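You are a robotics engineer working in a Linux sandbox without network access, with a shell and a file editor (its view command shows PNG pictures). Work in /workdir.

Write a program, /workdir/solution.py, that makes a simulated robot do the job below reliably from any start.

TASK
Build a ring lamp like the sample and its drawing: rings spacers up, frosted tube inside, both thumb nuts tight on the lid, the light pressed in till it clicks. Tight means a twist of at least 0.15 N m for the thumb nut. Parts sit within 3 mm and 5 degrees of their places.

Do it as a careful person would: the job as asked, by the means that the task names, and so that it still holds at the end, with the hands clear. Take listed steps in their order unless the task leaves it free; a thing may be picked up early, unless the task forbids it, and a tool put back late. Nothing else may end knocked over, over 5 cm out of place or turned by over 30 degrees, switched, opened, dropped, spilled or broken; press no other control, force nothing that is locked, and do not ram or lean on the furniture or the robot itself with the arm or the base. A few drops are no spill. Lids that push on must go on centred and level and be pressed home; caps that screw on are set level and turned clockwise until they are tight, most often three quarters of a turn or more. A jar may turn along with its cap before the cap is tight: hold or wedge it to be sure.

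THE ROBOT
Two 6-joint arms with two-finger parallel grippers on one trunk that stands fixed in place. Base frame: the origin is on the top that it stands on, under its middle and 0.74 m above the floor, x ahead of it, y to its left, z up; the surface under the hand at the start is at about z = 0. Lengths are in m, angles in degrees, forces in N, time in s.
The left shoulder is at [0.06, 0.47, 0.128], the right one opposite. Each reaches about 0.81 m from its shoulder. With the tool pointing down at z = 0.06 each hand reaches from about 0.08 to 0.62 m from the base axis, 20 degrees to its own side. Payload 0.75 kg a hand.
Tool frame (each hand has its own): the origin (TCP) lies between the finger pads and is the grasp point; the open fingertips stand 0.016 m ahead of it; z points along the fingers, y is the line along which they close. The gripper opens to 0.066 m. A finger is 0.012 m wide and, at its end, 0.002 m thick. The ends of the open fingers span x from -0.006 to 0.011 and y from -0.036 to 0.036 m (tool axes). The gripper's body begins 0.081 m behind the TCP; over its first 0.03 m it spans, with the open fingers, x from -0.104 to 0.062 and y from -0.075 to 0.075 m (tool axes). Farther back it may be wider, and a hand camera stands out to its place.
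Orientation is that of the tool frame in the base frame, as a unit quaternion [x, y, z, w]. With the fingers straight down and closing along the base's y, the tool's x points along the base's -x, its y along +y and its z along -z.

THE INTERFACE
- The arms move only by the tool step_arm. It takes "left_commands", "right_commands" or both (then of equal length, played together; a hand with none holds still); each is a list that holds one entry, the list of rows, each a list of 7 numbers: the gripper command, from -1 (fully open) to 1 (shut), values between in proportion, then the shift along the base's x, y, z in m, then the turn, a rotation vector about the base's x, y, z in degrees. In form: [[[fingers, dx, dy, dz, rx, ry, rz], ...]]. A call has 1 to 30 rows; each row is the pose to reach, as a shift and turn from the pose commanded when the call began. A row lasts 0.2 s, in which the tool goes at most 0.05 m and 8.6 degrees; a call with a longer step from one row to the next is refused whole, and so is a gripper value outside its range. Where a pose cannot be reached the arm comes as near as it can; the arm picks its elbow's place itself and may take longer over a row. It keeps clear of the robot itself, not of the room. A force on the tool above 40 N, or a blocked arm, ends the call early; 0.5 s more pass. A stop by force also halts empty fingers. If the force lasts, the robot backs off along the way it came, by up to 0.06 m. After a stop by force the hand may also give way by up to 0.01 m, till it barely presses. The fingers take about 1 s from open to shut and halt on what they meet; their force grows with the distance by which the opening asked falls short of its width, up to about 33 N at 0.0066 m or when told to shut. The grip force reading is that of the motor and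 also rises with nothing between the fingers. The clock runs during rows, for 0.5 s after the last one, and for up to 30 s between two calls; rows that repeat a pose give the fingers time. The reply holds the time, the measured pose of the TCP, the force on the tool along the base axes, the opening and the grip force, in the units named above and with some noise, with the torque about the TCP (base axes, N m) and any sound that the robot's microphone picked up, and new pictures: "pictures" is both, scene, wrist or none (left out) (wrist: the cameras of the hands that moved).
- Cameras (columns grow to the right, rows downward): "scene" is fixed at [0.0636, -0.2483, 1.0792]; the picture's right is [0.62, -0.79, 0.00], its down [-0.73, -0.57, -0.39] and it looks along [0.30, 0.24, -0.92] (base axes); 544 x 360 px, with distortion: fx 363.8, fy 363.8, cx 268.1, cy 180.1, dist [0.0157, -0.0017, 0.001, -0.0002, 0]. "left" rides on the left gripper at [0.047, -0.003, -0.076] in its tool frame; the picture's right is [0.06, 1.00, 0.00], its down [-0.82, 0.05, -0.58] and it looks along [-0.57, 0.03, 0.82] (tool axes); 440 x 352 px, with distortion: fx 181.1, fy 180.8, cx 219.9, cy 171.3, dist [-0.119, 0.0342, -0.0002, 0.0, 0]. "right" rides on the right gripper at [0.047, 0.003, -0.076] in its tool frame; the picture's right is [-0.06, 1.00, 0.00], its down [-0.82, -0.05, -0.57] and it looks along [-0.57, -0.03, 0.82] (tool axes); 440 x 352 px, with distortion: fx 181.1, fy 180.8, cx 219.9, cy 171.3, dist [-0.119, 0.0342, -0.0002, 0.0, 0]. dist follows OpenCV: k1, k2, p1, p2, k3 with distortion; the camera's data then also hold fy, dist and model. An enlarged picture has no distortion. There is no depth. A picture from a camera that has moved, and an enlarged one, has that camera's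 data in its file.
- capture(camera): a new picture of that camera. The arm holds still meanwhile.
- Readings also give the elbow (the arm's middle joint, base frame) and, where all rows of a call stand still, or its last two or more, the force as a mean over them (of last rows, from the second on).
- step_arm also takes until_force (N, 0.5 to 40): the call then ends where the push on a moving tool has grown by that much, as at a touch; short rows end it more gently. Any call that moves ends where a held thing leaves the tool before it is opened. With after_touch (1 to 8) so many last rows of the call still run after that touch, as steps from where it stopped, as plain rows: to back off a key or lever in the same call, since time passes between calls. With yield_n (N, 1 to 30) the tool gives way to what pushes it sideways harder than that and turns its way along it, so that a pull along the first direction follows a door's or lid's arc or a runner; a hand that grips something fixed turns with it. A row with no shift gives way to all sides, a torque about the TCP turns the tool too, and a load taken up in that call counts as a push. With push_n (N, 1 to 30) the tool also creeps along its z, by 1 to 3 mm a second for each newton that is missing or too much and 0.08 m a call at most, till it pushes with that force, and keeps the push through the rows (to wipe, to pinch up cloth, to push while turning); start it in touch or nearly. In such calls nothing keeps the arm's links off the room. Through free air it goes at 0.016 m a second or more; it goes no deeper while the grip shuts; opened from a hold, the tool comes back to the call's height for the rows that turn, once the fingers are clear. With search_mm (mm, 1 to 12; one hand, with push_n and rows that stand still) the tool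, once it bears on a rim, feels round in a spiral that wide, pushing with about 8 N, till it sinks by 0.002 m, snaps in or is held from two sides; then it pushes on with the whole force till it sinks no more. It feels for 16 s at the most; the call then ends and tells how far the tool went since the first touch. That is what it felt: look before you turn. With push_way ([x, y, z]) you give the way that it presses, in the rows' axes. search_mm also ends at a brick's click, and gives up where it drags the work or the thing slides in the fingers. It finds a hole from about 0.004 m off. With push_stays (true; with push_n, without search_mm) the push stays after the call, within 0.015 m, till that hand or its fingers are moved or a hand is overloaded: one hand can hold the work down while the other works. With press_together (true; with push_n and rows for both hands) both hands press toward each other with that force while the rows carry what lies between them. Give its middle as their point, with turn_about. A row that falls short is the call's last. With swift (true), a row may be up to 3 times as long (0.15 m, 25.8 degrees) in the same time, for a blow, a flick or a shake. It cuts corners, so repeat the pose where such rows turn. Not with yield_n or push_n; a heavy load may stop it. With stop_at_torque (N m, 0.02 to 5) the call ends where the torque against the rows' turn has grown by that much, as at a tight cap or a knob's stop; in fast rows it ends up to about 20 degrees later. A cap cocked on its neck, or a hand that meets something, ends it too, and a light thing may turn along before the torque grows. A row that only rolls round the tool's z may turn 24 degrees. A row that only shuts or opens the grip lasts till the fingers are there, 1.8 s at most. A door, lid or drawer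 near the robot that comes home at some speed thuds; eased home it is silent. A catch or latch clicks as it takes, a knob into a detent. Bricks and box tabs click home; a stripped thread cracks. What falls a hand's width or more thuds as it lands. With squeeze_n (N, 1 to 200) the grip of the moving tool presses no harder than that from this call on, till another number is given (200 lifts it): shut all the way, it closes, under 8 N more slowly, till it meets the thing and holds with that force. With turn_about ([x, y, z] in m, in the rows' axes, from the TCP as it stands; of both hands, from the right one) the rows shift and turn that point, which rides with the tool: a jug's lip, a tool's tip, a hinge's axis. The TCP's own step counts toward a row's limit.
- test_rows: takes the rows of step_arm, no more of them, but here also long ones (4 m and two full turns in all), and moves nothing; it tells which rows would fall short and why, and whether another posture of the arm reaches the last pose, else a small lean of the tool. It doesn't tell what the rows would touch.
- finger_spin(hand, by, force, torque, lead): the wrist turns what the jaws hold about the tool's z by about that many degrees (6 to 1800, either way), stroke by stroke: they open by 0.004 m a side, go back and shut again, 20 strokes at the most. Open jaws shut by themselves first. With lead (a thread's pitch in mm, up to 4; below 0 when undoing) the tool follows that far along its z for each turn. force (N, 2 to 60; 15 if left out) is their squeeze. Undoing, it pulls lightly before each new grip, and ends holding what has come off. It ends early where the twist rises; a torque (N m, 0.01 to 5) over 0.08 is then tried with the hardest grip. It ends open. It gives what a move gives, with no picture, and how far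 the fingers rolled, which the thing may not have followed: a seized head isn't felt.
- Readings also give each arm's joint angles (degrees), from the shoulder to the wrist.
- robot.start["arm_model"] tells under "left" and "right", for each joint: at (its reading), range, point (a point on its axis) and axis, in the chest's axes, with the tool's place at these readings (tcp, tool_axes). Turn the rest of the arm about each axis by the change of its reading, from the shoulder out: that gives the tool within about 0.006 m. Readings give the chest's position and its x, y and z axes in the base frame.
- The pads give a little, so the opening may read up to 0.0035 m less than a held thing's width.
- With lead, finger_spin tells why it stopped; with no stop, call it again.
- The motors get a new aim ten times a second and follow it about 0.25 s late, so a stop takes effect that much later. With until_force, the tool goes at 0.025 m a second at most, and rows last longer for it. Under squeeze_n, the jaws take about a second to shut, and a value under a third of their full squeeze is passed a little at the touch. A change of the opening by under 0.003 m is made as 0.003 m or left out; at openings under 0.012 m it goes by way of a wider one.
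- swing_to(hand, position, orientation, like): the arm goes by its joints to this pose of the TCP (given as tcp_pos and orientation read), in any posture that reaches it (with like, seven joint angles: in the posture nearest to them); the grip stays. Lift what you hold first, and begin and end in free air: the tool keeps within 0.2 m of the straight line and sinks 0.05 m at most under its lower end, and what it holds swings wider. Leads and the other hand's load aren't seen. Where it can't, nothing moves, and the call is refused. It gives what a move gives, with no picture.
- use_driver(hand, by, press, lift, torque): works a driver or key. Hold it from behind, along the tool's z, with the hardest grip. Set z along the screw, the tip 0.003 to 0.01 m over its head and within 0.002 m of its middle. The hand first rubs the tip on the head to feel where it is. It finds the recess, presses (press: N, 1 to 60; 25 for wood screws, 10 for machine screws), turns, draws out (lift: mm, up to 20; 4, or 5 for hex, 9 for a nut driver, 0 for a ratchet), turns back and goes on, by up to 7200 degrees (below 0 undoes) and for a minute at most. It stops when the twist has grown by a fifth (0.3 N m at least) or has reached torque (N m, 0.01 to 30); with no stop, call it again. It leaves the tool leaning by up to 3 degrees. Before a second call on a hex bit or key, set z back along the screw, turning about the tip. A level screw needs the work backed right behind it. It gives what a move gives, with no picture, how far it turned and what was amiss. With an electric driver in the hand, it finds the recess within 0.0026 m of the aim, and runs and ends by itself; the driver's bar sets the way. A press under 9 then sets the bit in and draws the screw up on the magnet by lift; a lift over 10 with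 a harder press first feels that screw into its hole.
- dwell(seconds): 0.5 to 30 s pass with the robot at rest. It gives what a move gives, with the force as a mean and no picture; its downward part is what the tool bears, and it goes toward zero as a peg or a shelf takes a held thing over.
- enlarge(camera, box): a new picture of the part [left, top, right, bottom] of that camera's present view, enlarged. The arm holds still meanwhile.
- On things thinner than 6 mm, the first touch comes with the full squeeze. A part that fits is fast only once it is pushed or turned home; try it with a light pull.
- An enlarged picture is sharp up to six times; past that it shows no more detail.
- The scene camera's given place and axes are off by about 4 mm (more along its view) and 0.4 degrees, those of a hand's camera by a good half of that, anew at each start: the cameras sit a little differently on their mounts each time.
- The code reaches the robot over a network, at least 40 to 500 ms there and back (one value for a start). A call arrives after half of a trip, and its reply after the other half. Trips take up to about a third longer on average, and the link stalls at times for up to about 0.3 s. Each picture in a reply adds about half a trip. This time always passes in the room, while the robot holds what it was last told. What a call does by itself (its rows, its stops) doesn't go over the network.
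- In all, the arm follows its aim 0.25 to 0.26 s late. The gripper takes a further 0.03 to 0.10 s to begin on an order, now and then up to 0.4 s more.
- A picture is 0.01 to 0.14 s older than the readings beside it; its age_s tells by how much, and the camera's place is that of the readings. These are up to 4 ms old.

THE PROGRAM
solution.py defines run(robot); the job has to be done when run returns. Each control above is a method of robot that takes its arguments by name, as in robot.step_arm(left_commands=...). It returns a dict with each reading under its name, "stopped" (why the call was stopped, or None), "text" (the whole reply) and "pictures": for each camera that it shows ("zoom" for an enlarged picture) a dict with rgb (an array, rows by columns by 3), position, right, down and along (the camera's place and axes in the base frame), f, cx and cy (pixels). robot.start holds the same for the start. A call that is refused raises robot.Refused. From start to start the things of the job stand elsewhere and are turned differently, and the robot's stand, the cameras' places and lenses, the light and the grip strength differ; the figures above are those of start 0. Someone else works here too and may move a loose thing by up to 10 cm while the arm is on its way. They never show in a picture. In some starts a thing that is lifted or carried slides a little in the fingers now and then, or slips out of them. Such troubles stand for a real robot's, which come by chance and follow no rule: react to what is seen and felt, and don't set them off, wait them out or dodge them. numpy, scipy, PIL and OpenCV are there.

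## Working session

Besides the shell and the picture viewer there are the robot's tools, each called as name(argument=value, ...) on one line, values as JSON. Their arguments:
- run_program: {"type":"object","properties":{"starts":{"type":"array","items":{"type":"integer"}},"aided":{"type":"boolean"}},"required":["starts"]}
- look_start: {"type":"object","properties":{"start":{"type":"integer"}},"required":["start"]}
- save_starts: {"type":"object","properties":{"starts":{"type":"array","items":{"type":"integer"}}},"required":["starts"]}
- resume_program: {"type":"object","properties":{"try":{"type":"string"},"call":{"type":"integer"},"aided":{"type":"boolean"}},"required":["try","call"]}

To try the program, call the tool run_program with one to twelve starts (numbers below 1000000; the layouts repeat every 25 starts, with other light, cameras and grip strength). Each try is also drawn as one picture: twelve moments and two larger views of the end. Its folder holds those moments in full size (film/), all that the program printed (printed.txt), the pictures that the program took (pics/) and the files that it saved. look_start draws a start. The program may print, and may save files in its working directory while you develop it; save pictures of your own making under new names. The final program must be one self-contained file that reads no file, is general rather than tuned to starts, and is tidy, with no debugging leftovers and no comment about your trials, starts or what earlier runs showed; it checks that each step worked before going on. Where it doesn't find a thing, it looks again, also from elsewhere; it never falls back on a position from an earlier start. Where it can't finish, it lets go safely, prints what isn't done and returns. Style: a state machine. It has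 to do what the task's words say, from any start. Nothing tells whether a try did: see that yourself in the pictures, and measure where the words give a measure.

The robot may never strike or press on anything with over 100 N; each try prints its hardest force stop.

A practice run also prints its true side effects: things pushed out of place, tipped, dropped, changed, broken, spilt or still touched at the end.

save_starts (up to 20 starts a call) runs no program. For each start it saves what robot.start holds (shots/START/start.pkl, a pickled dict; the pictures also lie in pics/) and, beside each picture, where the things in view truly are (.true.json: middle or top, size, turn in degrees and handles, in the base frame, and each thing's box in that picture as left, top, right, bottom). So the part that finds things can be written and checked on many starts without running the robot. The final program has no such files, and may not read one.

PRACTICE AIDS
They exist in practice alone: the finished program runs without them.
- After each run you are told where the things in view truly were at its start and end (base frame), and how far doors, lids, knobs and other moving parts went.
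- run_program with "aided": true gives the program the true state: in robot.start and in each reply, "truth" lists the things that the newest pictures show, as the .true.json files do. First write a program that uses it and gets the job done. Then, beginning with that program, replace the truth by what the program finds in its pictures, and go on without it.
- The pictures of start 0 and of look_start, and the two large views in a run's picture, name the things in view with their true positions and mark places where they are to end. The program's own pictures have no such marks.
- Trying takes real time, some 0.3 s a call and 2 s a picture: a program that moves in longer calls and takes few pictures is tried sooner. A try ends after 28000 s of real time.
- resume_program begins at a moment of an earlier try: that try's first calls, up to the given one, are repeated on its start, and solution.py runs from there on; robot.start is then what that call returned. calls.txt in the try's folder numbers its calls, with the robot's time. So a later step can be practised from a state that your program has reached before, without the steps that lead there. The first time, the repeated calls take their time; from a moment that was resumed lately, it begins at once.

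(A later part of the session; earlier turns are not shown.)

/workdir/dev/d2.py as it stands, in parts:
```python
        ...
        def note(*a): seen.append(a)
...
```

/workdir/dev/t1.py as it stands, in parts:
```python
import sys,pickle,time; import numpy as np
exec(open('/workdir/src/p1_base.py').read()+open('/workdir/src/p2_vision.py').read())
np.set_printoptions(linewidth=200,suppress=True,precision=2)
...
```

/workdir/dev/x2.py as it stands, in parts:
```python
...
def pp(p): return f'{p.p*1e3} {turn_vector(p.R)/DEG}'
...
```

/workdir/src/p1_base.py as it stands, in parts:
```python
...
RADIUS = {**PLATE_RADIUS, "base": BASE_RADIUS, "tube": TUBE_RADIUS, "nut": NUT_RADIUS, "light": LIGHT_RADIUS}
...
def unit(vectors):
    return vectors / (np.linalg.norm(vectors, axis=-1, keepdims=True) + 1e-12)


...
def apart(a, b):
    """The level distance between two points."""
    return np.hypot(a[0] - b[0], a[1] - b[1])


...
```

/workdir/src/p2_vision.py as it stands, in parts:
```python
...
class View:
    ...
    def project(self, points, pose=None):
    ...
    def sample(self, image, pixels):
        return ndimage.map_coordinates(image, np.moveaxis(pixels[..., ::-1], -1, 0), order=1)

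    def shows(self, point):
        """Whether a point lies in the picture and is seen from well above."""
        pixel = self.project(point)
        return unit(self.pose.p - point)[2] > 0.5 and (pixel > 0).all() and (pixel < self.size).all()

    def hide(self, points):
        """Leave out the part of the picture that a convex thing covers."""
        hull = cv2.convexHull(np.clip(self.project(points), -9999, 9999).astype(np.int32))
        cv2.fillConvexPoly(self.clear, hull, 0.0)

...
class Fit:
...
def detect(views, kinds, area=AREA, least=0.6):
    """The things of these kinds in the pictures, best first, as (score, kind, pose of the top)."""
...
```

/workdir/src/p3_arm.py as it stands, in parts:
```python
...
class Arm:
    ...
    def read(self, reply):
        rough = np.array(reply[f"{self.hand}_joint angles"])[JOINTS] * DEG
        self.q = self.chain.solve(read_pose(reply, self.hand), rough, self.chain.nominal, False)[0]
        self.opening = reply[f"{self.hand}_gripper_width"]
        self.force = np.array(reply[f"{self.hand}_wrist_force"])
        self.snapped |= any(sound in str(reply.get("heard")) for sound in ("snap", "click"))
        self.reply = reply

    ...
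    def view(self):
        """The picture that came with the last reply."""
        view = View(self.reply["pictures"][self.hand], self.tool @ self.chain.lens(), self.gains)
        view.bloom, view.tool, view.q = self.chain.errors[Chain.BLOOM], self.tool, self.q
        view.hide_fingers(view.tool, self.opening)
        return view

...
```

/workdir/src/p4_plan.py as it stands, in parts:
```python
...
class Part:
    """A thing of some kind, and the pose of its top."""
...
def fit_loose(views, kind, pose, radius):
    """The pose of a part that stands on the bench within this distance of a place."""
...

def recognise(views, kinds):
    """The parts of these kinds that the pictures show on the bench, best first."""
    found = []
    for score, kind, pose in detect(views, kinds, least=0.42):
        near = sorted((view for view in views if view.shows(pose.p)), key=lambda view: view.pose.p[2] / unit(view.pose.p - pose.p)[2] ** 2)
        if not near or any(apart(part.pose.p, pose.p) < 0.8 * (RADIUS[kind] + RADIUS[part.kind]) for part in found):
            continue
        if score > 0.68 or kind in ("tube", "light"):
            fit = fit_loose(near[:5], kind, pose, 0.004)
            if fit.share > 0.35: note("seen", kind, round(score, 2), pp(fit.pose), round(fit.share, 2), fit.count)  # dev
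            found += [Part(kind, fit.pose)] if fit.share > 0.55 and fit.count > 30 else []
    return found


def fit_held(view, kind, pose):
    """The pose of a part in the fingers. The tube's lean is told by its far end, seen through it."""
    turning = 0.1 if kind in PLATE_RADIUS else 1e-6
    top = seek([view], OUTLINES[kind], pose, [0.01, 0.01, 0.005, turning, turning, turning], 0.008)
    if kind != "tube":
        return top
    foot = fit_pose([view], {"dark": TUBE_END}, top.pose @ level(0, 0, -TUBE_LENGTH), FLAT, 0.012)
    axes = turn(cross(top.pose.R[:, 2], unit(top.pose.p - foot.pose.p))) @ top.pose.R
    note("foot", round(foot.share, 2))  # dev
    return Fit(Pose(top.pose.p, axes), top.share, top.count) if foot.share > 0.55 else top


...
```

```bash
cd /workdir; cat src/p5_job.py
```

```text
# -------------------------------------------------------------------- the job

# Where the hands look from: x, y to the arm's own side, z, and yaw, roll and pitch in degrees.
STATIONS = [(0.26, 0.33, 0.22, 60, -25, -25), (0.26, 0.15, 0.22, 60, 25, -25), (0.26, 0.02, 0.25, 60, -15, 15),
            (0.32, 0.05, 0.23, 0, 0, 0), (0.20, 0.19, 0.22, 15, -25, 25), (0.28, 0.25, 0.20, -60, 25, -25),
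            (0.36, 0.11, 0.25, -120, 25, -25), (0.25, 0.04, 0.25, -150, -25, -25), (0.28, 0.24, 0.20, -165, 25, -25),
            (0.38, 0.33, 0.19, -135, -15, 25), (0.30, 0.45, 0.22, -30, 10, 20), (0.38, 0.42, 0.22, 0, 0, 0),
            (0.24, 0.52, 0.30, 70, 0, 0), (0.38, 0.50, 0.30, 165, 0, 0), (0.39, 0.14, 0.24, 170, 0, -20)]
PARKING = (0.27, 0.40, 0.25)
PATIENCE = 45  # so many states may pass before the next part has to sit in its place
LEAST_SHARE = 0.5
ELBOW_ROOM = 0.19
NUT_GRIP, NUT_OPENING = np.array([0.001, 0, 0.0085]), 0.038
SEATING_TWIST, TIGHT_TWISTS = 0.06, (0.24, 0.22, 0.2, 0.18)


class Job:
    """The state machine. Each state is a method that returns the next one."""

    def __init__(self, robot):
        self.robot = robot
        self.arms = [Arm(robot, hand) for hand in HANDS]
        self.loose = []            # the parts on the bench
        self.lamp = None           # the pose of the base's top
        self.lamp_seen_by = None   # the arm that measured it last
        self.done = 0              # how many parts sit in their places
        self.plan = None           # how the present part is moved
        self.held = None           # its pose in the tool's axes while it is held
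        self.at_lamp = False       # whether it has been taken to the lamp
        self.fastened = False      # whether it has been tightened or pressed home
        self.bias = np.zeros(6)    # what is added to the aim in its strokes
        self.failed = []           # the plans for it that came to nothing
        self.tours = 0
        self.patience = PATIENCE

    def run(self):
        state = self.survey
        state = getattr(self, "first", state)  # dev
        while state and self.patience > 0:
            self.patience -= 1
            state = self.attempt(state)
        if state:
            self.attempt(self.recover)
        if self.done < len(STEPS):
            print("Not done: these parts are not in place:", ", ".join(step.kind for step in STEPS[self.done:]))

    def attempt(self, state):
        enter(self, state)  # dev
        try:
            return state()
        except (Setback, self.robot.Refused) as setback:
            print(f"Setback: {setback}")
            note("SETBACK", setback)  # dev
            self.failed += [self.plan] if self.plan and self.plan not in self.failed else []
            return self.recover

    # What is known of the bench.

    @property
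    def step(self):
        return STEPS[self.done]

    @property
    def seat(self):
        return self.lamp @ self.step.pose

    @property
    def built(self):
        return [Part("base", self.lamp)] + [Part(s.kind, self.lamp @ s.pose) for s in STEPS[:self.done]]

    @property
    def lamp_points(self):
        return np.concatenate([points_of(part) for part in self.built])

    def obstacles(self, but):
        return np.concatenate([FIXTURES] + [points_of(part) for part in self.built + self.loose if part is not but])

    # Looking.

    def tour(self):
        """Look over the bench with one hand after the other, each time from other places."""
        shift, sightings = min(self.tours, 1) * 0.02 * heading(2.4 * self.tours), []
        self.tours += 1
        for arm in self.arms:
            for station in STATIONS:
                pose = arm.station(*station)
                view = arm.look_from(pose.shifted(shift) if strain(arm, [pose.shifted(shift)]) < np.inf else pose)
                sightings.append(Sighting(arm.chain, view.q, view, {}))
            self.park(arm)
        return sightings

    def take_stock(self, views):
        """Note the loose parts that the pictures show, and the base while it is bare."""
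        for view in views if self.done else ():
            view.hide(self.lamp_points)
        found = recognise(views, {step.kind for step in STEPS[self.done:]} | (set() if self.done else {"base"}))
        self.loose = [part for part in found if part.kind != "base"]
        if not self.done:
            base = next((part.pose for part in found if part.kind == "base"), None)
            if not base:
                raise Setback("the base is not to be seen")
            self.lamp = base if base.R[1, 0] > 0 else base @ level(0, 0, 0, np.pi)

    def look_at_lamp(self, steps):
        """Two pictures of the lamp's top from different sides."""
        arm = self.plan.arm
        top = self.lamp.place(max((step.pose.p[2] for step in steps if step.kind != "tube"), default=0) * UP)
        bearing = np.arctan2(*(arm.chain.shoulder - top)[1::-1])
        arm.ask_opening(FULL_OPENING)
        views = []
        for side in (-1, 1):
            poses = [viewpoint(arm, top, bearing + side * arm.side * swing * DEG, tip * DEG, distance)
                     for swing in (40, 25, 10) for tip in (30, 40, 50) for distance in (0.17, 0.2, 0.23, 0.27, 0.3)]
            poses = (pose for pose in poses if pose.p[2] > SAFE_HEIGHT + 0.005 and strain(arm, [pose]) < np.inf)
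            views.append(arm.look_from(next(poses, arm.station(*STATIONS[2]))))
        return views

    def locate_lamp(self, views, steps):
        """Measure where the lamp stands with these parts on it. Tells whether it was seen so."""
        fit = fit_lamp(views, steps, self.lamp)
        note("lamp", self.lamp.twist_to(fit.pose) * U, round(fit.share, 2), fit.count, tr(self, "x"), round(fit.pose.yaw / DEG - 180, 1))  # dev
        for i, v in enumerate(views): overlay(f"lamp{self.done}_{i}", v, [(lamp_outline(steps), fit.pose)])  # dev
        if fit.share > LEAST_SHARE:
            self.lamp, self.lamp_seen_by = fit.pose, self.plan.arm
        return fit.share > LEAST_SHARE

    def measure(self, view):
        """See how the part lies in the fingers, and leave it out of the picture."""
        kind = self.plan.part.kind
        fit = fit_held(view, kind, view.tool @ self.held)
        note("in hand", (view.tool @ self.held).twist_to(fit.pose) * U, round(fit.share, 2), fit.count)  # dev
        overlay(f"held{self.done}", view, [(OUTLINES[kind], fit.pose)] + [(TUBE_END, fit.pose @ level(0, 0, -TUBE_LENGTH))] * (kind == "tube"))  # dev
        if fit.share < 0.4:
            raise Setback(f"the {kind} is not seen in the fingers")
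        self.held = view.tool.inverse() @ fit.pose
        view.hide(fit.pose.place(drum_points(RADIUS[kind] + 0.002, HEIGHT[kind])))
        return view

    # Planning.

    def best_plan(self, parts, destination):
        """The cheapest way to take one of these parts to where destination(arm, part, grasp) leads, or None."""
        plans = []
        for part, arm in itertools.product(parts, self.arms):
            obstacles = self.obstacles(but=part)
            for grasp in GRASPS[part.kind]:
                if any(plan.cost < grasp.cost for plan in plans):
                    break
                source = route_from_bench(arm, part.kind, turns_of(part.kind, part.pose), grasp, obstacles)
                target = destination(arm, part, grasp) if source.way else source
                doubt = sum(0.3 + (plan.grasp is grasp) for plan in self.failed if plan.arm is arm)
                plans += [Plan(arm, part, grasp, source, target, doubt)] if target.way else []
        return min(plans, key=lambda plan: plan.cost, default=None)

    def to_lamp(self, arm, part, grasp):
        return route_to_lamp(arm, self.step, self.lamp, grasp, self.lamp_points)

    def to_free_spot(self, arm, part, grasp):
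        """The route to the roomiest place in easy reach of this arm, well away from the lamp."""
        obstacles = self.obstacles(but=part)
        spots = np.array([spot for spot in itertools.product(np.arange(0.16, 0.45, 0.02), np.arange(-0.4, 0.41, 0.02))
                          if 0.25 < apart(spot, arm.chain.shoulder) < 0.45
                          and apart(spot, self.lamp.p) > ELBOW_ROOM + 0.02])
        room = cKDTree(obstacles[:, :2]).query(spots)[0] - RADIUS[part.kind]
        poses = turns_of(part.kind, level(*spots[np.argmax(room)], HEIGHT[part.kind]))
        return route_from_bench(arm, part.kind, poses, grasp, obstacles) if room.max() > 0.025 else NO_ROUTE

    # Handling.

    def park(self, arm):
        arm.ask_opening(FULL_OPENING)
        if apart(arm.tool.p, arm.station(*PARKING).p) > 0.02:
            arm.travel(arm.station(*PARKING), speed=0.2)
            arm.swing(arm.joints(arm.station(*PARKING)))

    def set_down(self, route):
        """Stand the held part on the bench and draw the hand away."""
        arm, target = self.plan.arm, route.pose @ self.held.inverse()
        arm.travel(*route.way[::-1], target.shifted(HOVER * UP), target.shifted(0.015 * UP))
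        arm.settle(target.shifted(0.015 * UP), 0.003, 2)
        arm.slide((target.p[2] - 0.002 - arm.tool.p[2]) * UP)
        arm.set_fingers(self.plan.grasp.opening)
        self.held, self.at_lamp = None, False
        arm.slide(HOVER * UP)
        arm.move(*route.way)

    def mouth(self):
        """Where the present part meets the lamp, turned as planned."""
        return min(turns_of(self.step.kind, self.lamp @ mouth_of(self.step)),
                   key=lambda pose: np.linalg.norm(pose.twist_to(self.plan.target.pose)))

    def stroke(self, mouth, end, lift=0.0, **options):
        """Lower the held part to this height over its mouth, after lifting it if asked. Returns how it then lies."""
        arm = self.plan.arm
        target = mouth @ self.held.inverse()
        start = arm.chain.actual(arm.goal).p[2] - target.p[2] + lift
        aims = [arm.aim.shifted(lift * UP)] * 2 if lift else []
        for height in np.linspace(start, end, int(abs(start - end) / 0.003) + 2)[0 if lift else 1:]:
            arm.goal = arm.chain.solve(target.shifted(height * UP), arm.goal, bounded=False)[0]
            aims.append(arm.aim_for(arm.goal).nudged(self.bias))
        arm.play(aims + aims[-1:], **options)
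        miss = mouth.twist_to(arm.tool @ self.held)
        note("stroke", round(end * 1e3, 1), round(lift * 1e3), miss * U, self.bias * U, arm.force)  # dev
        return miss

    def take_aim(self, mouth):
        """Learn in free air by how much the arm misses when it comes down."""
        self.bias = np.zeros(6)
        for gain, lift in ((0.9, 0), (0.6, 0.014)):
            self.bias -= gain * (self.stroke(mouth, 0.009, lift) - (0, 0, 0.009, 0, 0, 0))

    def enter(self, mouth, depth):
        """Feel the held part into its mouth by light strokes, till it sinks by half this depth."""
        arm = self.plan.arm
        self.take_aim(mouth)
        for tried in range(26):
            if tried % 3 == 2:
                arm.slide(0.02 * UP, rest=2, pictures="wrist")
                self.measure(arm.view())
            aim = mouth.nudged(search_offset(tried))
            miss = self.stroke(aim, -depth, 0.02 * (tried > 0 and tried % 3 != 2))
            if miss[2] > -depth / 2 and abs(miss[2]) > 0.001:
                self.bias[2] = max(self.bias[2] - max(miss[2], 0.003), -0.01)
                miss = self.stroke(aim, -depth)
            if miss[2] < -depth / 2:
                return miss
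            self.bias -= 0.6 * miss * (1, 1, 0, 1, 1, 1)
        raise Setback(f"the {self.step.kind} does not go in")

    def floor(self, mouth):
        """How far below its mouth the hand can follow the held part."""
        hand, lamp = Shape.of_hand(self.plan.grasp.width + 0.012), self.lamp_points
        floor = self.step.pose.p[2] - mouth_of(self.step).p[2]
        while floor < 0 and hand.clearance([mouth.shifted(floor * UP) @ self.held.inverse()], lamp) < 0.003:
            floor += 0.001
        return floor

    def let_go(self):
        arm = self.plan.arm
        arm.set_fingers(self.plan.grasp.width + 0.012)
        self.held = None
        arm.rise(SAFE_HEIGHT)

    def twist(self, nut, span, step, torque):
        """One stroke on a nut, whose pose is kept up to date. Tells whether the twist rose to this torque."""
        arm, height = self.plan.arm, self.seat.p[2] - 0.005
        arm.roll(-span / 2, pictures="wrist")
        fit = seek([arm.view()], OUTLINES["nut"], nut.pose, [0.01, 0.01, 0.0015, 1e-6, 1e-6, 1e-6], 0.008)
        note("nut", self.seat.twist_to(fit.pose)[:3] * 1e3, round(fit.share, 2), tr(self))  # dev
        overlay(f"nut{self.done}", arm.view(), [(OUTLINES["nut"], fit.pose)])  # dev
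        if fit.share < LEAST_SHARE:
            raise Setback("the nut is not seen on its rod")
        nut.pose = fit.pose
        arm.settle(Pose((*nut.pose.p[:2], height) - arm.tool.R @ NUT_GRIP, arm.tool.R), 0.001, 4)
        arm.ask_opening(0)
        arm.play([arm.aim_for(arm.q)] * 5, squeeze_n=200)
        gripped = abs(arm.opening - 2 * NUT_RADIUS) < 0.004
        risen = gripped and arm.roll(span / 2, step, 0.001, stop_at_torque=torque)
        note("   twist", torque, risen, round(arm.q[5] / DEG), arm.opening, (arm.tool.place(NUT_GRIP) - (*nut.pose.p[:2], height)) * 1e3)  # dev
        arm.set_fingers(NUT_OPENING, 4)
        nut.pose = level(*arm.tool.place(NUT_GRIP)[:2], nut.pose.p[2])
        return risen

    # The states.

    def survey(self):
        """Learn the arms' errors and find the parts."""
        for arm in self.arms:
            arm.chain.errors = np.zeros(len(Chain.SPREAD))
            arm.swing(arm.joints(arm.station(*PARKING)))
        sightings = self.tour()
        share = calibrate([arm.chain for arm in self.arms], sightings)
        note("calibration", share, *[arm.chain.errors[:6] / DEG for arm in self.arms])  # dev
        if share < 0.7:
            raise Setback("the arms' errors could not be learnt")
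        self.take_stock([s.view for s in sightings])
        return self.choose

    def search(self):
        """Find the loose parts anew."""
        self.take_stock([s.view for s in self.tour()])
        return self.choose

    def choose(self):
        """Choose the next part, the arm and the grasp.

        A light that the growing lamp would wall in, or a part that lies badly, is first moved to a free spot.
        """
        if self.done == len(STEPS):
            return self.finish
        parts = [part for part in self.loose if part.kind == self.step.kind]
        if not parts:
            self.patience -= PATIENCE // 4
            raise Setback(f"no {self.step.kind} is to be seen")
        walled_in = [part for part in self.loose if part.kind == "light" and self.done < 4
                     and apart(part.pose.p, self.lamp.p) < ELBOW_ROOM]
        plan = (self.best_plan(walled_in, self.to_free_spot) or self.best_plan(parts, self.to_lamp)
                or self.best_plan(parts, self.to_free_spot))
        if not plan:
            raise Setback(f"the {self.step.kind} lies where no hand can take it")
        self.plan, self.fastened = plan, False
        note("plan", plan.arm.hand, plan.part.kind, pp(plan.grasp.tool), plan.target.pose.p, np.array([plan.grasp.cost, plan.source.cost, plan.target.cost]))  # dev
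        for arm in self.arms:
            if arm is not plan.arm:
                self.park(arm)
        return self.inspect if plan.to_lamp and self.lamp_seen_by is not plan.arm else self.pick

    def inspect(self):
        """Measure where the lamp stands, with the arm that is to bring the next part."""
        steps = STEPS[:self.done]
        if not self.locate_lamp(self.look_at_lamp(steps), steps):
            raise Setback("the lamp is not where it was")
        return self.pick

    def pick(self):
        """Look at the part from close by, take it and lift it."""
        arm, part, grasp, source = self.plan.arm, self.plan.part, self.plan.grasp, self.plan.source
        arm.ask_opening(grasp.opening)
        view = arm.look_from(*source.way[::-1], (source.pose @ grasp.tool).shifted(HOVER * UP))
        fit = fit_loose([view], part.kind, source.pose, 0.008)
        note("before", source.pose.twist_to(fit.pose) * U, round(fit.share, 2), fit.count)  # dev
        overlay(f"look{self.done}", view, [(OUTLINES[part.kind], fit.pose)])  # dev
        if fit.share < LEAST_SHARE:
            arm.move(*source.way)
            raise Setback(f"the {part.kind} is not where it was")
        if np.linalg.norm(source.pose.twist_to(fit.pose)[3:]) > 6 * DEG:
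            arm.move(*source.way)
            part.pose = level(*fit.pose.p[:2], part.pose.p[2], fit.pose.yaw)
            return self.choose
        target = fit.pose @ grasp.tool
        arm.move(target.shifted(0.02 * UP))
        arm.settle(target.shifted(0.02 * UP), 0.002, 3)
        arm.slide((target.p[2] + 0.003 - arm.tool.p[2]) * UP)
        arm.settle(target, 0.0015, 3)
        arm.set_fingers(0, squeeze_n=25 if part.kind == "tube" else 200)
        note("opening", arm.opening, round(grasp.width, 4), target.twist_to(arm.tool) * U)  # dev
        if abs(arm.opening - grasp.width) > 0.005:
            arm.set_fingers(grasp.opening)
            arm.move(target.shifted(HOVER * UP), *source.way)
            raise Setback(f"the fingers did not close on the {part.kind}")
        self.held = arm.tool.inverse() @ fit.pose
        self.held.p[1] = grasp.tool.inverse().p[1]
        self.loose.remove(part)
        arm.slide(0.02 * UP)
        arm.move(*source.way)
        return self.bring if self.plan.to_lamp else self.shift

    def shift(self):
        """Set the part down on its free spot."""
        arm, route = self.plan.arm, self.plan.target
        self.measure(arm.look_from(route.way[-1]))
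        self.set_down(route)
        self.loose.append(Part(self.plan.part.kind, route.pose))
        return self.choose

    def bring(self):
        """Carry the part over its place and measure it in the hand, with the lamp where that shows beside it."""
        arm, kind, way = self.plan.arm, self.step.kind, self.plan.target.way
        self.at_lamp, arm.snapped = True, False
        view = self.measure(arm.look_from(way[-1]))
        if kind in PLATE_RADIUS:
            return self.thread
        fit = fit_pose([view], lamp_outline(STEPS[:self.done]), self.lamp, FLAT)
        note("lamp", self.lamp.twist_to(fit.pose) * U, round(fit.share, 2), fit.count)  # dev
        overlay(f"beside{self.done}", view, [(lamp_outline(STEPS[:self.done]), fit.pose)])  # dev
        if fit.share > LEAST_SHARE and fit.count > 30:
            self.lamp = fit.pose
        arm.move(way[0])
        return self.sink if kind == "tube" else self.set_on

    def thread(self):
        """Thread a ring or the lid onto the rods, and lower it as far as the hand can follow."""
        arm, mouth = self.plan.arm, self.mouth()
        self.enter(mouth, 0.007)
        self.stroke(mouth, self.floor(mouth), pictures="wrist")
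        self.measure(arm.view())
        miss = mouth.twist_to(arm.tool @ self.held)
        if np.hypot(*miss[:2]) > 0.004 or np.hypot(*miss[3:5]) > 5 * DEG:
            raise Setback(f"the {self.step.kind} is not on both rods")
        self.let_go()
        return self.check

    def sink(self):
        """Lower the tube through the rings, keeping it on the lamp's axis."""
        mouth = self.mouth()
        floor = self.floor(mouth)
        miss, aim = self.enter(mouth, 0.008), -0.008
        while True:
            self.bias -= 0.6 * miss * (1, 1, 0, 1, 1, 1)
            aim = max(min(aim - 0.01, miss[2] - 0.012), floor - 0.006)
            miss = self.stroke(mouth, aim)
            if miss[2] < floor + 0.004 or miss[2] > aim + 0.018 or aim < floor - 0.005:
                break
        if miss[2] > -0.06:
            raise Setback("the tube catches on a ring")
        self.let_go()
        return self.check

    def set_on(self):
        """Set a nut on the tip of its rod, or the light into the lid."""
        self.enter(self.mouth(), 0.005)
        self.let_go()
        return self.screw if self.step.kind == "nut" else self.press

    def screw(self):
        """Run the nut down its rod in long strokes, and tighten it in short ones."""
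        arm, nut = self.plan.arm, Part("nut", self.seat.shifted(0.004 * UP))
        pose = upright_over(arm, self.seat.p - 0.005 * UP, NUT_GRIP)
        note("lean", pose.tilt / DEG)  # dev
        arm.ask_opening(NUT_OPENING)
        arm.move(pose.shifted(0.045 * UP), pose.shifted(0.025 * UP))
        arm.settle(pose.shifted(0.025 * UP), 0.002, 3)
        arm.slide((pose.p[2] + 0.003 - arm.tool.p[2]) * UP)
        self.fastened = any(self.twist(nut, 280 * DEG, 8 * DEG, SEATING_TWIST)
                            and any(self.twist(nut, 40 * DEG, 3 * DEG, torque) for torque in TIGHT_TWISTS)
                            for _ in range(12))
        arm.rise(SAFE_HEIGHT)
        arm.swing(arm.goal)
        return self.check

    def press(self):
        """Press the light home with two fingertips beside its spot."""
        arm, tips = self.plan.arm, np.array([PAD_MIDDLE, 0, FINGERTIP])
        pose = upright_over(arm, self.seat.p + 0.02 * UP, tips)
        arm.ask_opening(0.02)
        arm.move(pose.shifted(0.02 * UP))
        arm.settle(pose, 0.001)
        for force in (12, 20, 29):
            arm.play([arm.aim] * 15, push_n=force, push_way=[0, 0, -1])
            note("pressed", force, (arm.tool.place(tips) - self.seat.p) * 1e3, arm.force, arm.snapped)  # dev
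            if arm.snapped:
                break
        self.fastened = arm.snapped or self.patience < PATIENCE / 2
        arm.goal, arm.aim = arm.q, arm.aim_for(arm.q)
        arm.rise(SAFE_HEIGHT + 0.02)
        arm.swing(arm.goal)
        return self.check

    def check(self):
        """See whether the part sits in its place, and fasten it again where it does not."""
        kind, steps = self.step.kind, STEPS[:self.done + 1]
        views = self.look_at_lamp(steps)
        self.locate_lamp(views, steps) or self.locate_lamp(views, steps[:-1])
        fit = fit_placed(views, self.step, self.lamp)
        miss = self.seat.twist_to(fit.pose)
        note("placed", miss * U, round(fit.share, 2), fit.count)  # dev
        overlay(f"placed{self.done}", views[0], [(OUTLINES[kind], fit.pose)])  # dev
        there = fit.share > LEAST_SHARE and np.hypot(*miss[:2]) < 0.003
        seated = there and -0.005 < miss[2] < 0.0025 and fit.pose.tilt < 4 * DEG
        if there and kind in ("nut", "light") and not (seated and self.fastened):
            return self.screw if kind == "nut" else self.press
        self.at_lamp = False
        if not seated:
            raise Setback(f"the {kind} is not in its place")
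        self.done, self.patience, self.failed = self.done + 1, PATIENCE, []
        return self.choose

    def recover(self):
        """Draw the hands back, and return what they hold to the bench."""
        self.lamp_seen_by = None
        for arm in self.arms:
            if self.held and arm is self.plan.arm and arm.opening > 0.008:
                arm.rise(self.plan.target.way[-1].p[2])
                arm.swing(arm.goal)
                self.set_down(self.plan.source)
            else:
                arm.set_fingers(arm.opening + 0.012, 4)
                arm.rise(SAFE_HEIGHT)
                arm.swing(arm.goal)
            self.park(arm)
        self.held = None
        return self.check if self.at_lamp else self.search if self.lamp else self.survey

    def finish(self):
        for arm in self.arms:
            self.park(arm)


def search_offset(count):
    """A small shift and turn, wider the more tries have failed."""
    size = np.sqrt(max(count - 1, 0) / 10)
    return size * np.r_[0.0012 * heading(2.4 * count), 0, 0, 0.6 * DEG * np.sin(1.7 * count)]
```

```bash
cd /workdir; cat dev/wrap.py dev/x2.py dev/r.py dev/lib.py dev/d1.py dev/d2.py dev/tp.py mk.sh; ls runs | tail -20
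```

```text
# ------------------------------------------------------------------ dev wrapper
import pickle, os, time as _time
np.set_printoptions(linewidth=200, suppress=True, precision=2)
class Logged:
    def __init__(s, robot, start=None):
        s._r=robot; s.start=start or robot.start; s.Refused=robot.Refused; s.log=[('start',{},s.start)]; s.n=0; s.last=robot.start
    def __getattr__(s,name):
        if name.startswith('_'): raise AttributeError(name)
        f=getattr(s._r,name)
        def g(**kw):
            s.n+=1; r=f(**kw); s.log.append((name,kw,r))
            if 'time' in r: s.last=r
            if r.get('stopped'): print(f'  [{s.n}] STOPPED',name,r['stopped'])
            return r
        return g
    def save(s): pickle.dump(s.log,open('log.pkl','wb'))
def Rx(d): return turn([d*DEG,0,0])
def Ry(d): return turn([0,d*DEG,0])
def Rz(d): return turn([0,0,d*DEG])
def _mod():
    import sys,types; m=types.ModuleType('<run_path>'); m.__dict__.update(globals()); sys.modules['<run_path>']=m
U=np.repeat([1e3,1/DEG],3)
def note(*a): print('   ',*a,file=open('notes.txt','a'))
def pp(p): return f'{p.p*1e3} {turn_vector(p.R)/DEG}'
def overlay(name,view,items,k=2):
    im=cv2.resize(np.clip(view.rgb,0,255).astype(np.uint8)[...,::-1],None,fx=k,fy=k,interpolation=cv2.INTER_CUBIC).copy()
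    im[cv2.resize(view.clear,None,fx=k,fy=k)<0.5,0]=110
    for o,p in items:
        o=o(p.inverse().place(view.pose.p)) if callable(o) else o
        o=joined(*o.values()) if isinstance(o,dict) else o
        for u in view.project(p.place(o[0])): cv2.circle(im,tuple(np.clip((u+0.5)*k*16-8,-1e6,1e6).astype(int).tolist()),12,(0,0,255),-1,cv2.LINE_AA,4)
    cv2.imwrite(f'o{CUR[0].n:04d}_{name}.jpg',im,[cv2.IMWRITE_JPEG_QUALITY,85])
CUR=[None]
def enter(job,state):
    r=job.robot; print(f'[{r.n}] t={r.last["time"]:.0f} step {job.done} {state.__name__}',file=open('notes.txt','a'))
    if state.__name__ in('choose','bring','finish','screw','press','check','recover'):
        _mod(); rep=[a.reply for a in job.arms]
        job.robot=None; job.__dict__.pop('first',0)
        for a in job.arms: a.robot=None; a.reply=None
        pickle.dump((job,state.__name__,r.n),open(f'ck_{r.n:04d}.pkl','wb'))
        job.robot=r
        for a,x in zip(job.arms,rep): a.robot=r; a.reply=x
def tr(job,name='thumb nut'):
    r=job.robot.last
    return [(t['centre'],t['yaw'],t['tilt']) for t in r.get('truth',[]) if t['name'] in (name,'lamp base') and t['centre'][2]>0.05]
RESUME=None
def run(robot):
    import traceback
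    r=Logged(robot); CUR[0]=r
    try:
        if RESUME:
            _mod(); job,name,r.n=pickle.load(open(f'/workdir/runs/{RESUME[0]}/ck_{RESUME[1]:04d}.pkl','rb')); job.robot=r
            for a in job.arms: a.robot=r; a.__dict__.setdefault('snapped',False); a.read(robot.start)
            for k,v in dict(lamp_seen_by=None,at_lamp=False,fastened=False,tours=1,failed=[]).items(): job.__dict__.setdefault(k,v)
            job.patience=PATIENCE; job.first=getattr(job,RESUME[2] if len(RESUME)>2 else name); job.run()
        else: Job(r).run()
    except Exception: print(traceback.format_exc()[-1500:])
    finally: r.save(); print('cpu',round(_time.process_time()))
RESUME=('034_start5',483,'choose')
import glob,sys,pickle,time
exec(''.join(open(f).read() for f in sorted(glob.glob('/workdir/src/p*.py')))+open('/workdir/dev/wrap.py').read()+open('/workdir/dev/x2.py').read())
def load(run): return pickle.load(open(f'/workdir/runs/{run}/log.pkl','rb'))
def reading(r,h): return Pose(r[h+'_tcp_pos'],Rotation.from_quat(r[h+'_orientation']).as_matrix())
def qof(c,r,h): return c.solve(reading(r,h),np.array(r[h+'_joint angles'])[JOINTS]*DEG,c.nominal,False)[0]
def ck(run,n):
    _mod(); j=pickle.load(open(f'/workdir/runs/{run}/ck_{n:04d}.pkl','rb'))[0]
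    for a in j.arms: a.snapped=False
    return j
def overlay(name,view,items,k=2):
    im=cv2.resize(np.clip(view.rgb,0,255).astype(np.uint8)[...,::-1],None,fx=k,fy=k,interpolation=cv2.INTER_CUBIC).copy()
    im[cv2.resize(view.clear,None,fx=k,fy=k)<0.5,0]=110
    for o,p in items:
        o=o(p.inverse().place(view.pose.p)) if callable(o) else o
        o=joined(*o.values()) if isinstance(o,dict) else o
        for u in view.project(p.place(o[0])): cv2.circle(im,tuple(np.clip((u+0.5)*k*16-8,-1e6,1e6).astype(int).tolist()),12,(0,0,255),-1,cv2.LINE_AA,4)
    cv2.imwrite(f'/workdir/out/{name}.png',im)
import sys; A=sys.argv[1:]; sys.argv=['x']; __name__='x'; exec(open('/workdir/dev/lib.py').read())
import os,re
def note(*a): pass
KIND={'lamp base':'base','frosted tube':'tube','lamp lid':'lid','thumb nut':'nut','lamp light':'light',**{k+' lamp ring':k for k in RING_RADIUS}}
def tours(run):
    L=load(run); txt=open(f'runs/{run}/notes.txt').read(); cks=sorted(int(f[3:7]) for f in os.listdir(f'runs/{run}') if f.startswith('ck_'))
    off=int(re.match(r'\[(\d+)\]',txt).group(1))
    for m in re.finditer(r'\[(\d+)\] t=\d+ step (\d+) (survey|search)',txt):
        n=int(m.group(1)); later=[c for c in cks if c>n]
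        if not later: continue
        j=ck(run,later[0]); vs=[]; T={}
        while len(vs)<(24 if run<"037" else 2*len(STATIONS)) and n+1-off<len(L):
            n+=1; r=L[n-off][2]
            if r.get('pictures'):
                a=j.arms[list(r['pictures'])[0]=='right']; a.read(r); vs.append(a.view())
                for t in r.get('truth',[]):
                    if t['name'] in KIND and (t['centre'][2]<0.06 and t['foot_top_z'][0]<0.003): T[(KIND[t['name']],round(t['centre'][0],2),round(t['centre'][1],2))]=t
        for v in vs if j.done else (): v.hide(j.lamp_points)
        yield j,vs,T
def zones(vs,kind,p):
    area=around(p,0.06); S=[]
    for layer,exp,h,i,o in PATTERNS[kind]:
        im,seen=top_view(vs,layer,h,area); cover=cv2.filter2D(seen,-1,band(i,o),borderType=cv2.BORDER_CONSTANT)
        mean=cv2.filter2D(im*seen,-1,band(i,o),borderType=cv2.BORDER_CONSTANT)/np.maximum(cover,1e-3); S.append(((mean if exp else 1-mean),cover))
    S=np.array(S); sc=0.7*S[:,0].min(0)+0.3*S[:,0].mean(0); sc[:25]=sc[-25:]=0; sc[:,:25]=sc[:,-25:]=0
    i,j=np.unravel_index(sc.argmax(),sc.shape); return round(float(sc[i,j]),2),S[:,0,i,j],round(float(S[:,1,i,j].min()),2)
if A:
  for run in A:
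    for k,(j,vs,T) in enumerate(tours(run)):
        if k>1: break
        for (kind,*_),t in T.items():
            if kind in('tube','light'):
                p=np.array(t['centre']); print(run,k,kind,(p[:2]*1e3).round(),*zones(vs,kind,p),'steep',np.sort([unit(v.pose.p-(*p[:2],HEIGHT[kind]))[2]*(v.sample(v.clear,v.project([[*p[:2],HEIGHT[kind]]]))[0]>0.5) for v in vs])[::-1][:4])
import sys; B=sys.argv[1:]; sys.argv=['x']; exec(open('/workdir/dev/d1.py').read())
for run in B:
    for k,(j,vs,T) in enumerate(tours(run)):
        if k>1: break
        seen=[]
        def note(*a): seen.append(a)
        t0=time.time(); F=recognise(vs,set(PATTERNS)-({'base'} if j.done else set())); out=[]; used=set()
        for (kind,*_),t in T.items():
            m=[f for f in F if f.kind==kind and apart(f.pose.p,t['centre'])<0.012]
            if not m: out.append('MISSED %s %s'%(kind,t['centre'])); continue
            used.add(id(m[0]))
            if kind in PLATE_RADIUS and abs((m[0].pose.yaw/DEG-t['yaw']+90)%180-90)>3: out.append('YAW %s %.0f'%(kind,(m[0].pose.yaw/DEG-t['yaw']+90)%180-90))
        out+=['FALSE %s %s'%(f.kind,f.pose.p) for f in F if id(f) not in used and f.kind!='base']
        sh=sorted((a[4],a[1]) for a in seen); print(run,k,len(F),f'{time.time()-t0:.0f}s',out,[(float(a),b) for a,b in sh[:4]],flush=True)
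__name__='x'; exec(open('/workdir/dev/lib.py').read())
import json
KIND={'lamp base':'base','frosted tube':'tube','lamp lid':'lid','thumb nut':'nut','lamp light':'light',**{k+' lamp ring':k for k in RING_RADIUS}}
class R: pass
def job_for(s):
    r=R(); r.start=pickle.load(open(f'shots/{s}/start.pkl','rb')); j=Job(r); j.park=lambda a:None
    for t in json.load(open(f'shots/{s}/pics/000_scene.true.json'))['things']:
        if t['name'] not in KIND: continue
        k=KIND[t['name']]; p=level(*t['centre'][:2],HEIGHT[k],t['yaw']*DEG)
        if k=='base': j.lamp=p@level(0,0,0,np.pi)
        else: j.loose.append(Part(k,p))
    return j
def note(*a): pass
if len(sys.argv)>2:
  first=int(sys.argv[1])
  for s in map(int,sys.argv[2:]):
    j=job_for(s); out=[]; t=time.time()
    for i in range(len(STEPS)):
        j.done=i
        if i<first: j.loose.remove([p for p in j.loose if p.kind==STEPS[i].kind][0]); continue
        try:
          while 1:
            j.choose(); P=j.plan; g=P.grasp.tool; aside=P.target.pose.p[2]<0.15
            out.append(f"{P.arm.hand[0]}{P.part.kind[:3]}{'>' if aside else ''} {np.arctan2(g.p[1],g.p[0])/DEG*(P.part.kind in PLATE_RADIUS):.0f}/{np.arcsin(g.R[2,0])/DEG:.0f} {P.source.cost:.1f} {P.target.cost:.1f}"); j.loose.remove(P.part)
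            if not aside: break
            j.loose.append(Part(P.part.kind,P.target.pose))
        except Setback: p=[p for p in j.loose if p.kind==STEPS[i].kind][0]; out.append('XXX'+STEPS[i].kind+str((p.pose.p[:2]*1e3).round())); j.loose.remove(p)
    print(s,round(time.time()-t),(j.lamp.p[:2]*1e3).round(),' | '.join(out),flush=True)
#!/bin/bash
# usage: mk.sh exp.py...  -> solution.py with dev wrapper
cd /workdir; cat src/p*.py dev/wrap.py "$@" > solution.py; python -m py_compile solution.py
024_start5
025_start5
026_start5
027_start5
028_start5
029_start5
030_start5
031_start5
032_start5
033_start5
034_start5
035_start5
036_start0
036_start10
036_start11
036_start3
036_start4
036_start6
036_start7
036_start9
```

```bash
cd /workdir; python - <<'E'
import re
p='src/p4_plan.py'; s=open(p).read()
old=s[s.index('def recognise'):s.index('def fit_held')]
new='''def recognise(views, kinds):
    """The parts of these kinds that the pictures show on the bench, best first."""
    found = []
    for score, kind, pose in detect(views, kinds, least=0.42):
        if score < 0.68 and kind not in ("tube", "light"):
            continue
        if any(apart(part.pose.p, pose.p) < 0.8 * (RADIUS[kind] + RADIUS[part.kind]) for part in found):
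            continue
        near = sorted((view for view in views if view.shows(pose.p)), key=lambda view: view.coarseness(pose.p))[:5]
        fit = fit_loose(near, kind, pose, 0.018 if kind == "light" else 0.004) if near else Fit(pose, 0.0, 0)
        if fit.share > 0.35: note("seen", kind, round(score, 2), pp(fit.pose), round(fit.share, 2), fit.count)  # dev
        if fit.share > (0.6 if kind == "light" else 0.55) and fit.count > 30:
            found.append(Part(kind, fit.pose))
    return found


'''
s=s.replace(old,new); open(p,'w').write(s)
p='src/p2_vision.py'; s=open(p).read()
old=s[s.index('    def shows'):s.index('    def hide(self')]
new='''    def shows(self, point):
        """Whether a point lies in the clear part of the picture and is seen from well above."""
        return unit(self.pose.p - point)[2] > 0.5 and self.sample(self.clear, self.project([point]))[0] > 0.5

    def coarseness(self, point):
        """A measure of how much of a level surface one pixel covers at a point."""
        return self.pose.p[2] / unit(self.pose.p - point)[2] ** 2

'''
s=s.replace(old,new); open(p,'w').write(s)
p='dev/wrap.py'; s=open(p).read()
s=s.replace("            if r.get('stopped'): print(f'  [{s.n}] STOPPED',name,r['stopped'])\n","")
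open(p,'w').write(s)
E
grep -n "shows(" src/*.py; (python dev/d2.py 036_start{0,3,4,6} > out/d2a.txt 2>&1 &  python dev/d2.py 036_start{7,9,10,11} > out/d2b.txt 2>&1; wait); cat out/d2a.txt out/d2b.txt
```

```text
src/p2_vision.py:87:    def shows(self, point):
src/p4_plan.py:30:        near = sorted((view for view in views if view.shows(pose.p)), key=lambda view: view.coarseness(pose.p))[:5]
036_start0 0 14 44s [] [(0.77, 'base'), (0.81, 'small'), (0.82, 'tube'), (0.82, 'widest')]
036_start0 1 5 40s [] [(0.8, 'light'), (0.83, 'tube'), (0.87, 'lid'), (0.89, 'nut')]
036_start3 0 14 32s [] [(0.76, 'base'), (0.82, 'light'), (0.82, 'tube'), (0.83, 'lid')]
036_start3 1 13 29s [] [(0.42, 'light'), (0.79, 'base'), (0.8, 'light'), (0.81, 'tube')]
036_start4 0 14 25s [] [(0.43, 'light'), (0.79, 'small'), (0.79, 'widest'), (0.8, 'base')]
036_start4 1 1 30s [] [(0.39, 'light'), (0.88, 'light')]
036_start6 0 14 38s [] [(0.52, 'light'), (0.77, 'base'), (0.8, 'large'), (0.8, 'widest')]
036_start6 1 11 49s [] [(0.37, 'light'), (0.79, 'light'), (0.79, 'widest'), (0.8, 'lid')]
036_start7 0 14 43s [] [(0.42, 'light'), (0.81, 'small'), (0.81, 'tube'), (0.82, 'base')]
036_start7 1 14 37s [] [(0.78, 'base'), (0.8, 'large'), (0.82, 'large'), (0.82, 'medium')]
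036_start9 0 14 26s [] [(0.78, 'base'), (0.8, 'large'), (0.83, 'small'), (0.83, 'widest')]
036_start9 1 14 33s [] [(0.7, 'light'), (0.73, 'base'), (0.82, 'medium'), (0.82, 'widest')]
036_start10 0 14 35s [] [(0.78, 'base'), (0.78, 'large'), (0.8, 'lid'), (0.82, 'large')]
036_start10 1 13 38s [] [(0.5, 'light'), (0.79, 'base'), (0.79, 'widest'), (0.8, 'lid')]
036_start11 0 14 30s [] [(0.39, 'light'), (0.79, 'base'), (0.79, 'small'), (0.81, 'lid')]
036_start11 1 12 34s [] [(0.52, 'light'), (0.79, 'light'), (0.79, 'widest'), (0.8, 'lid')]
```

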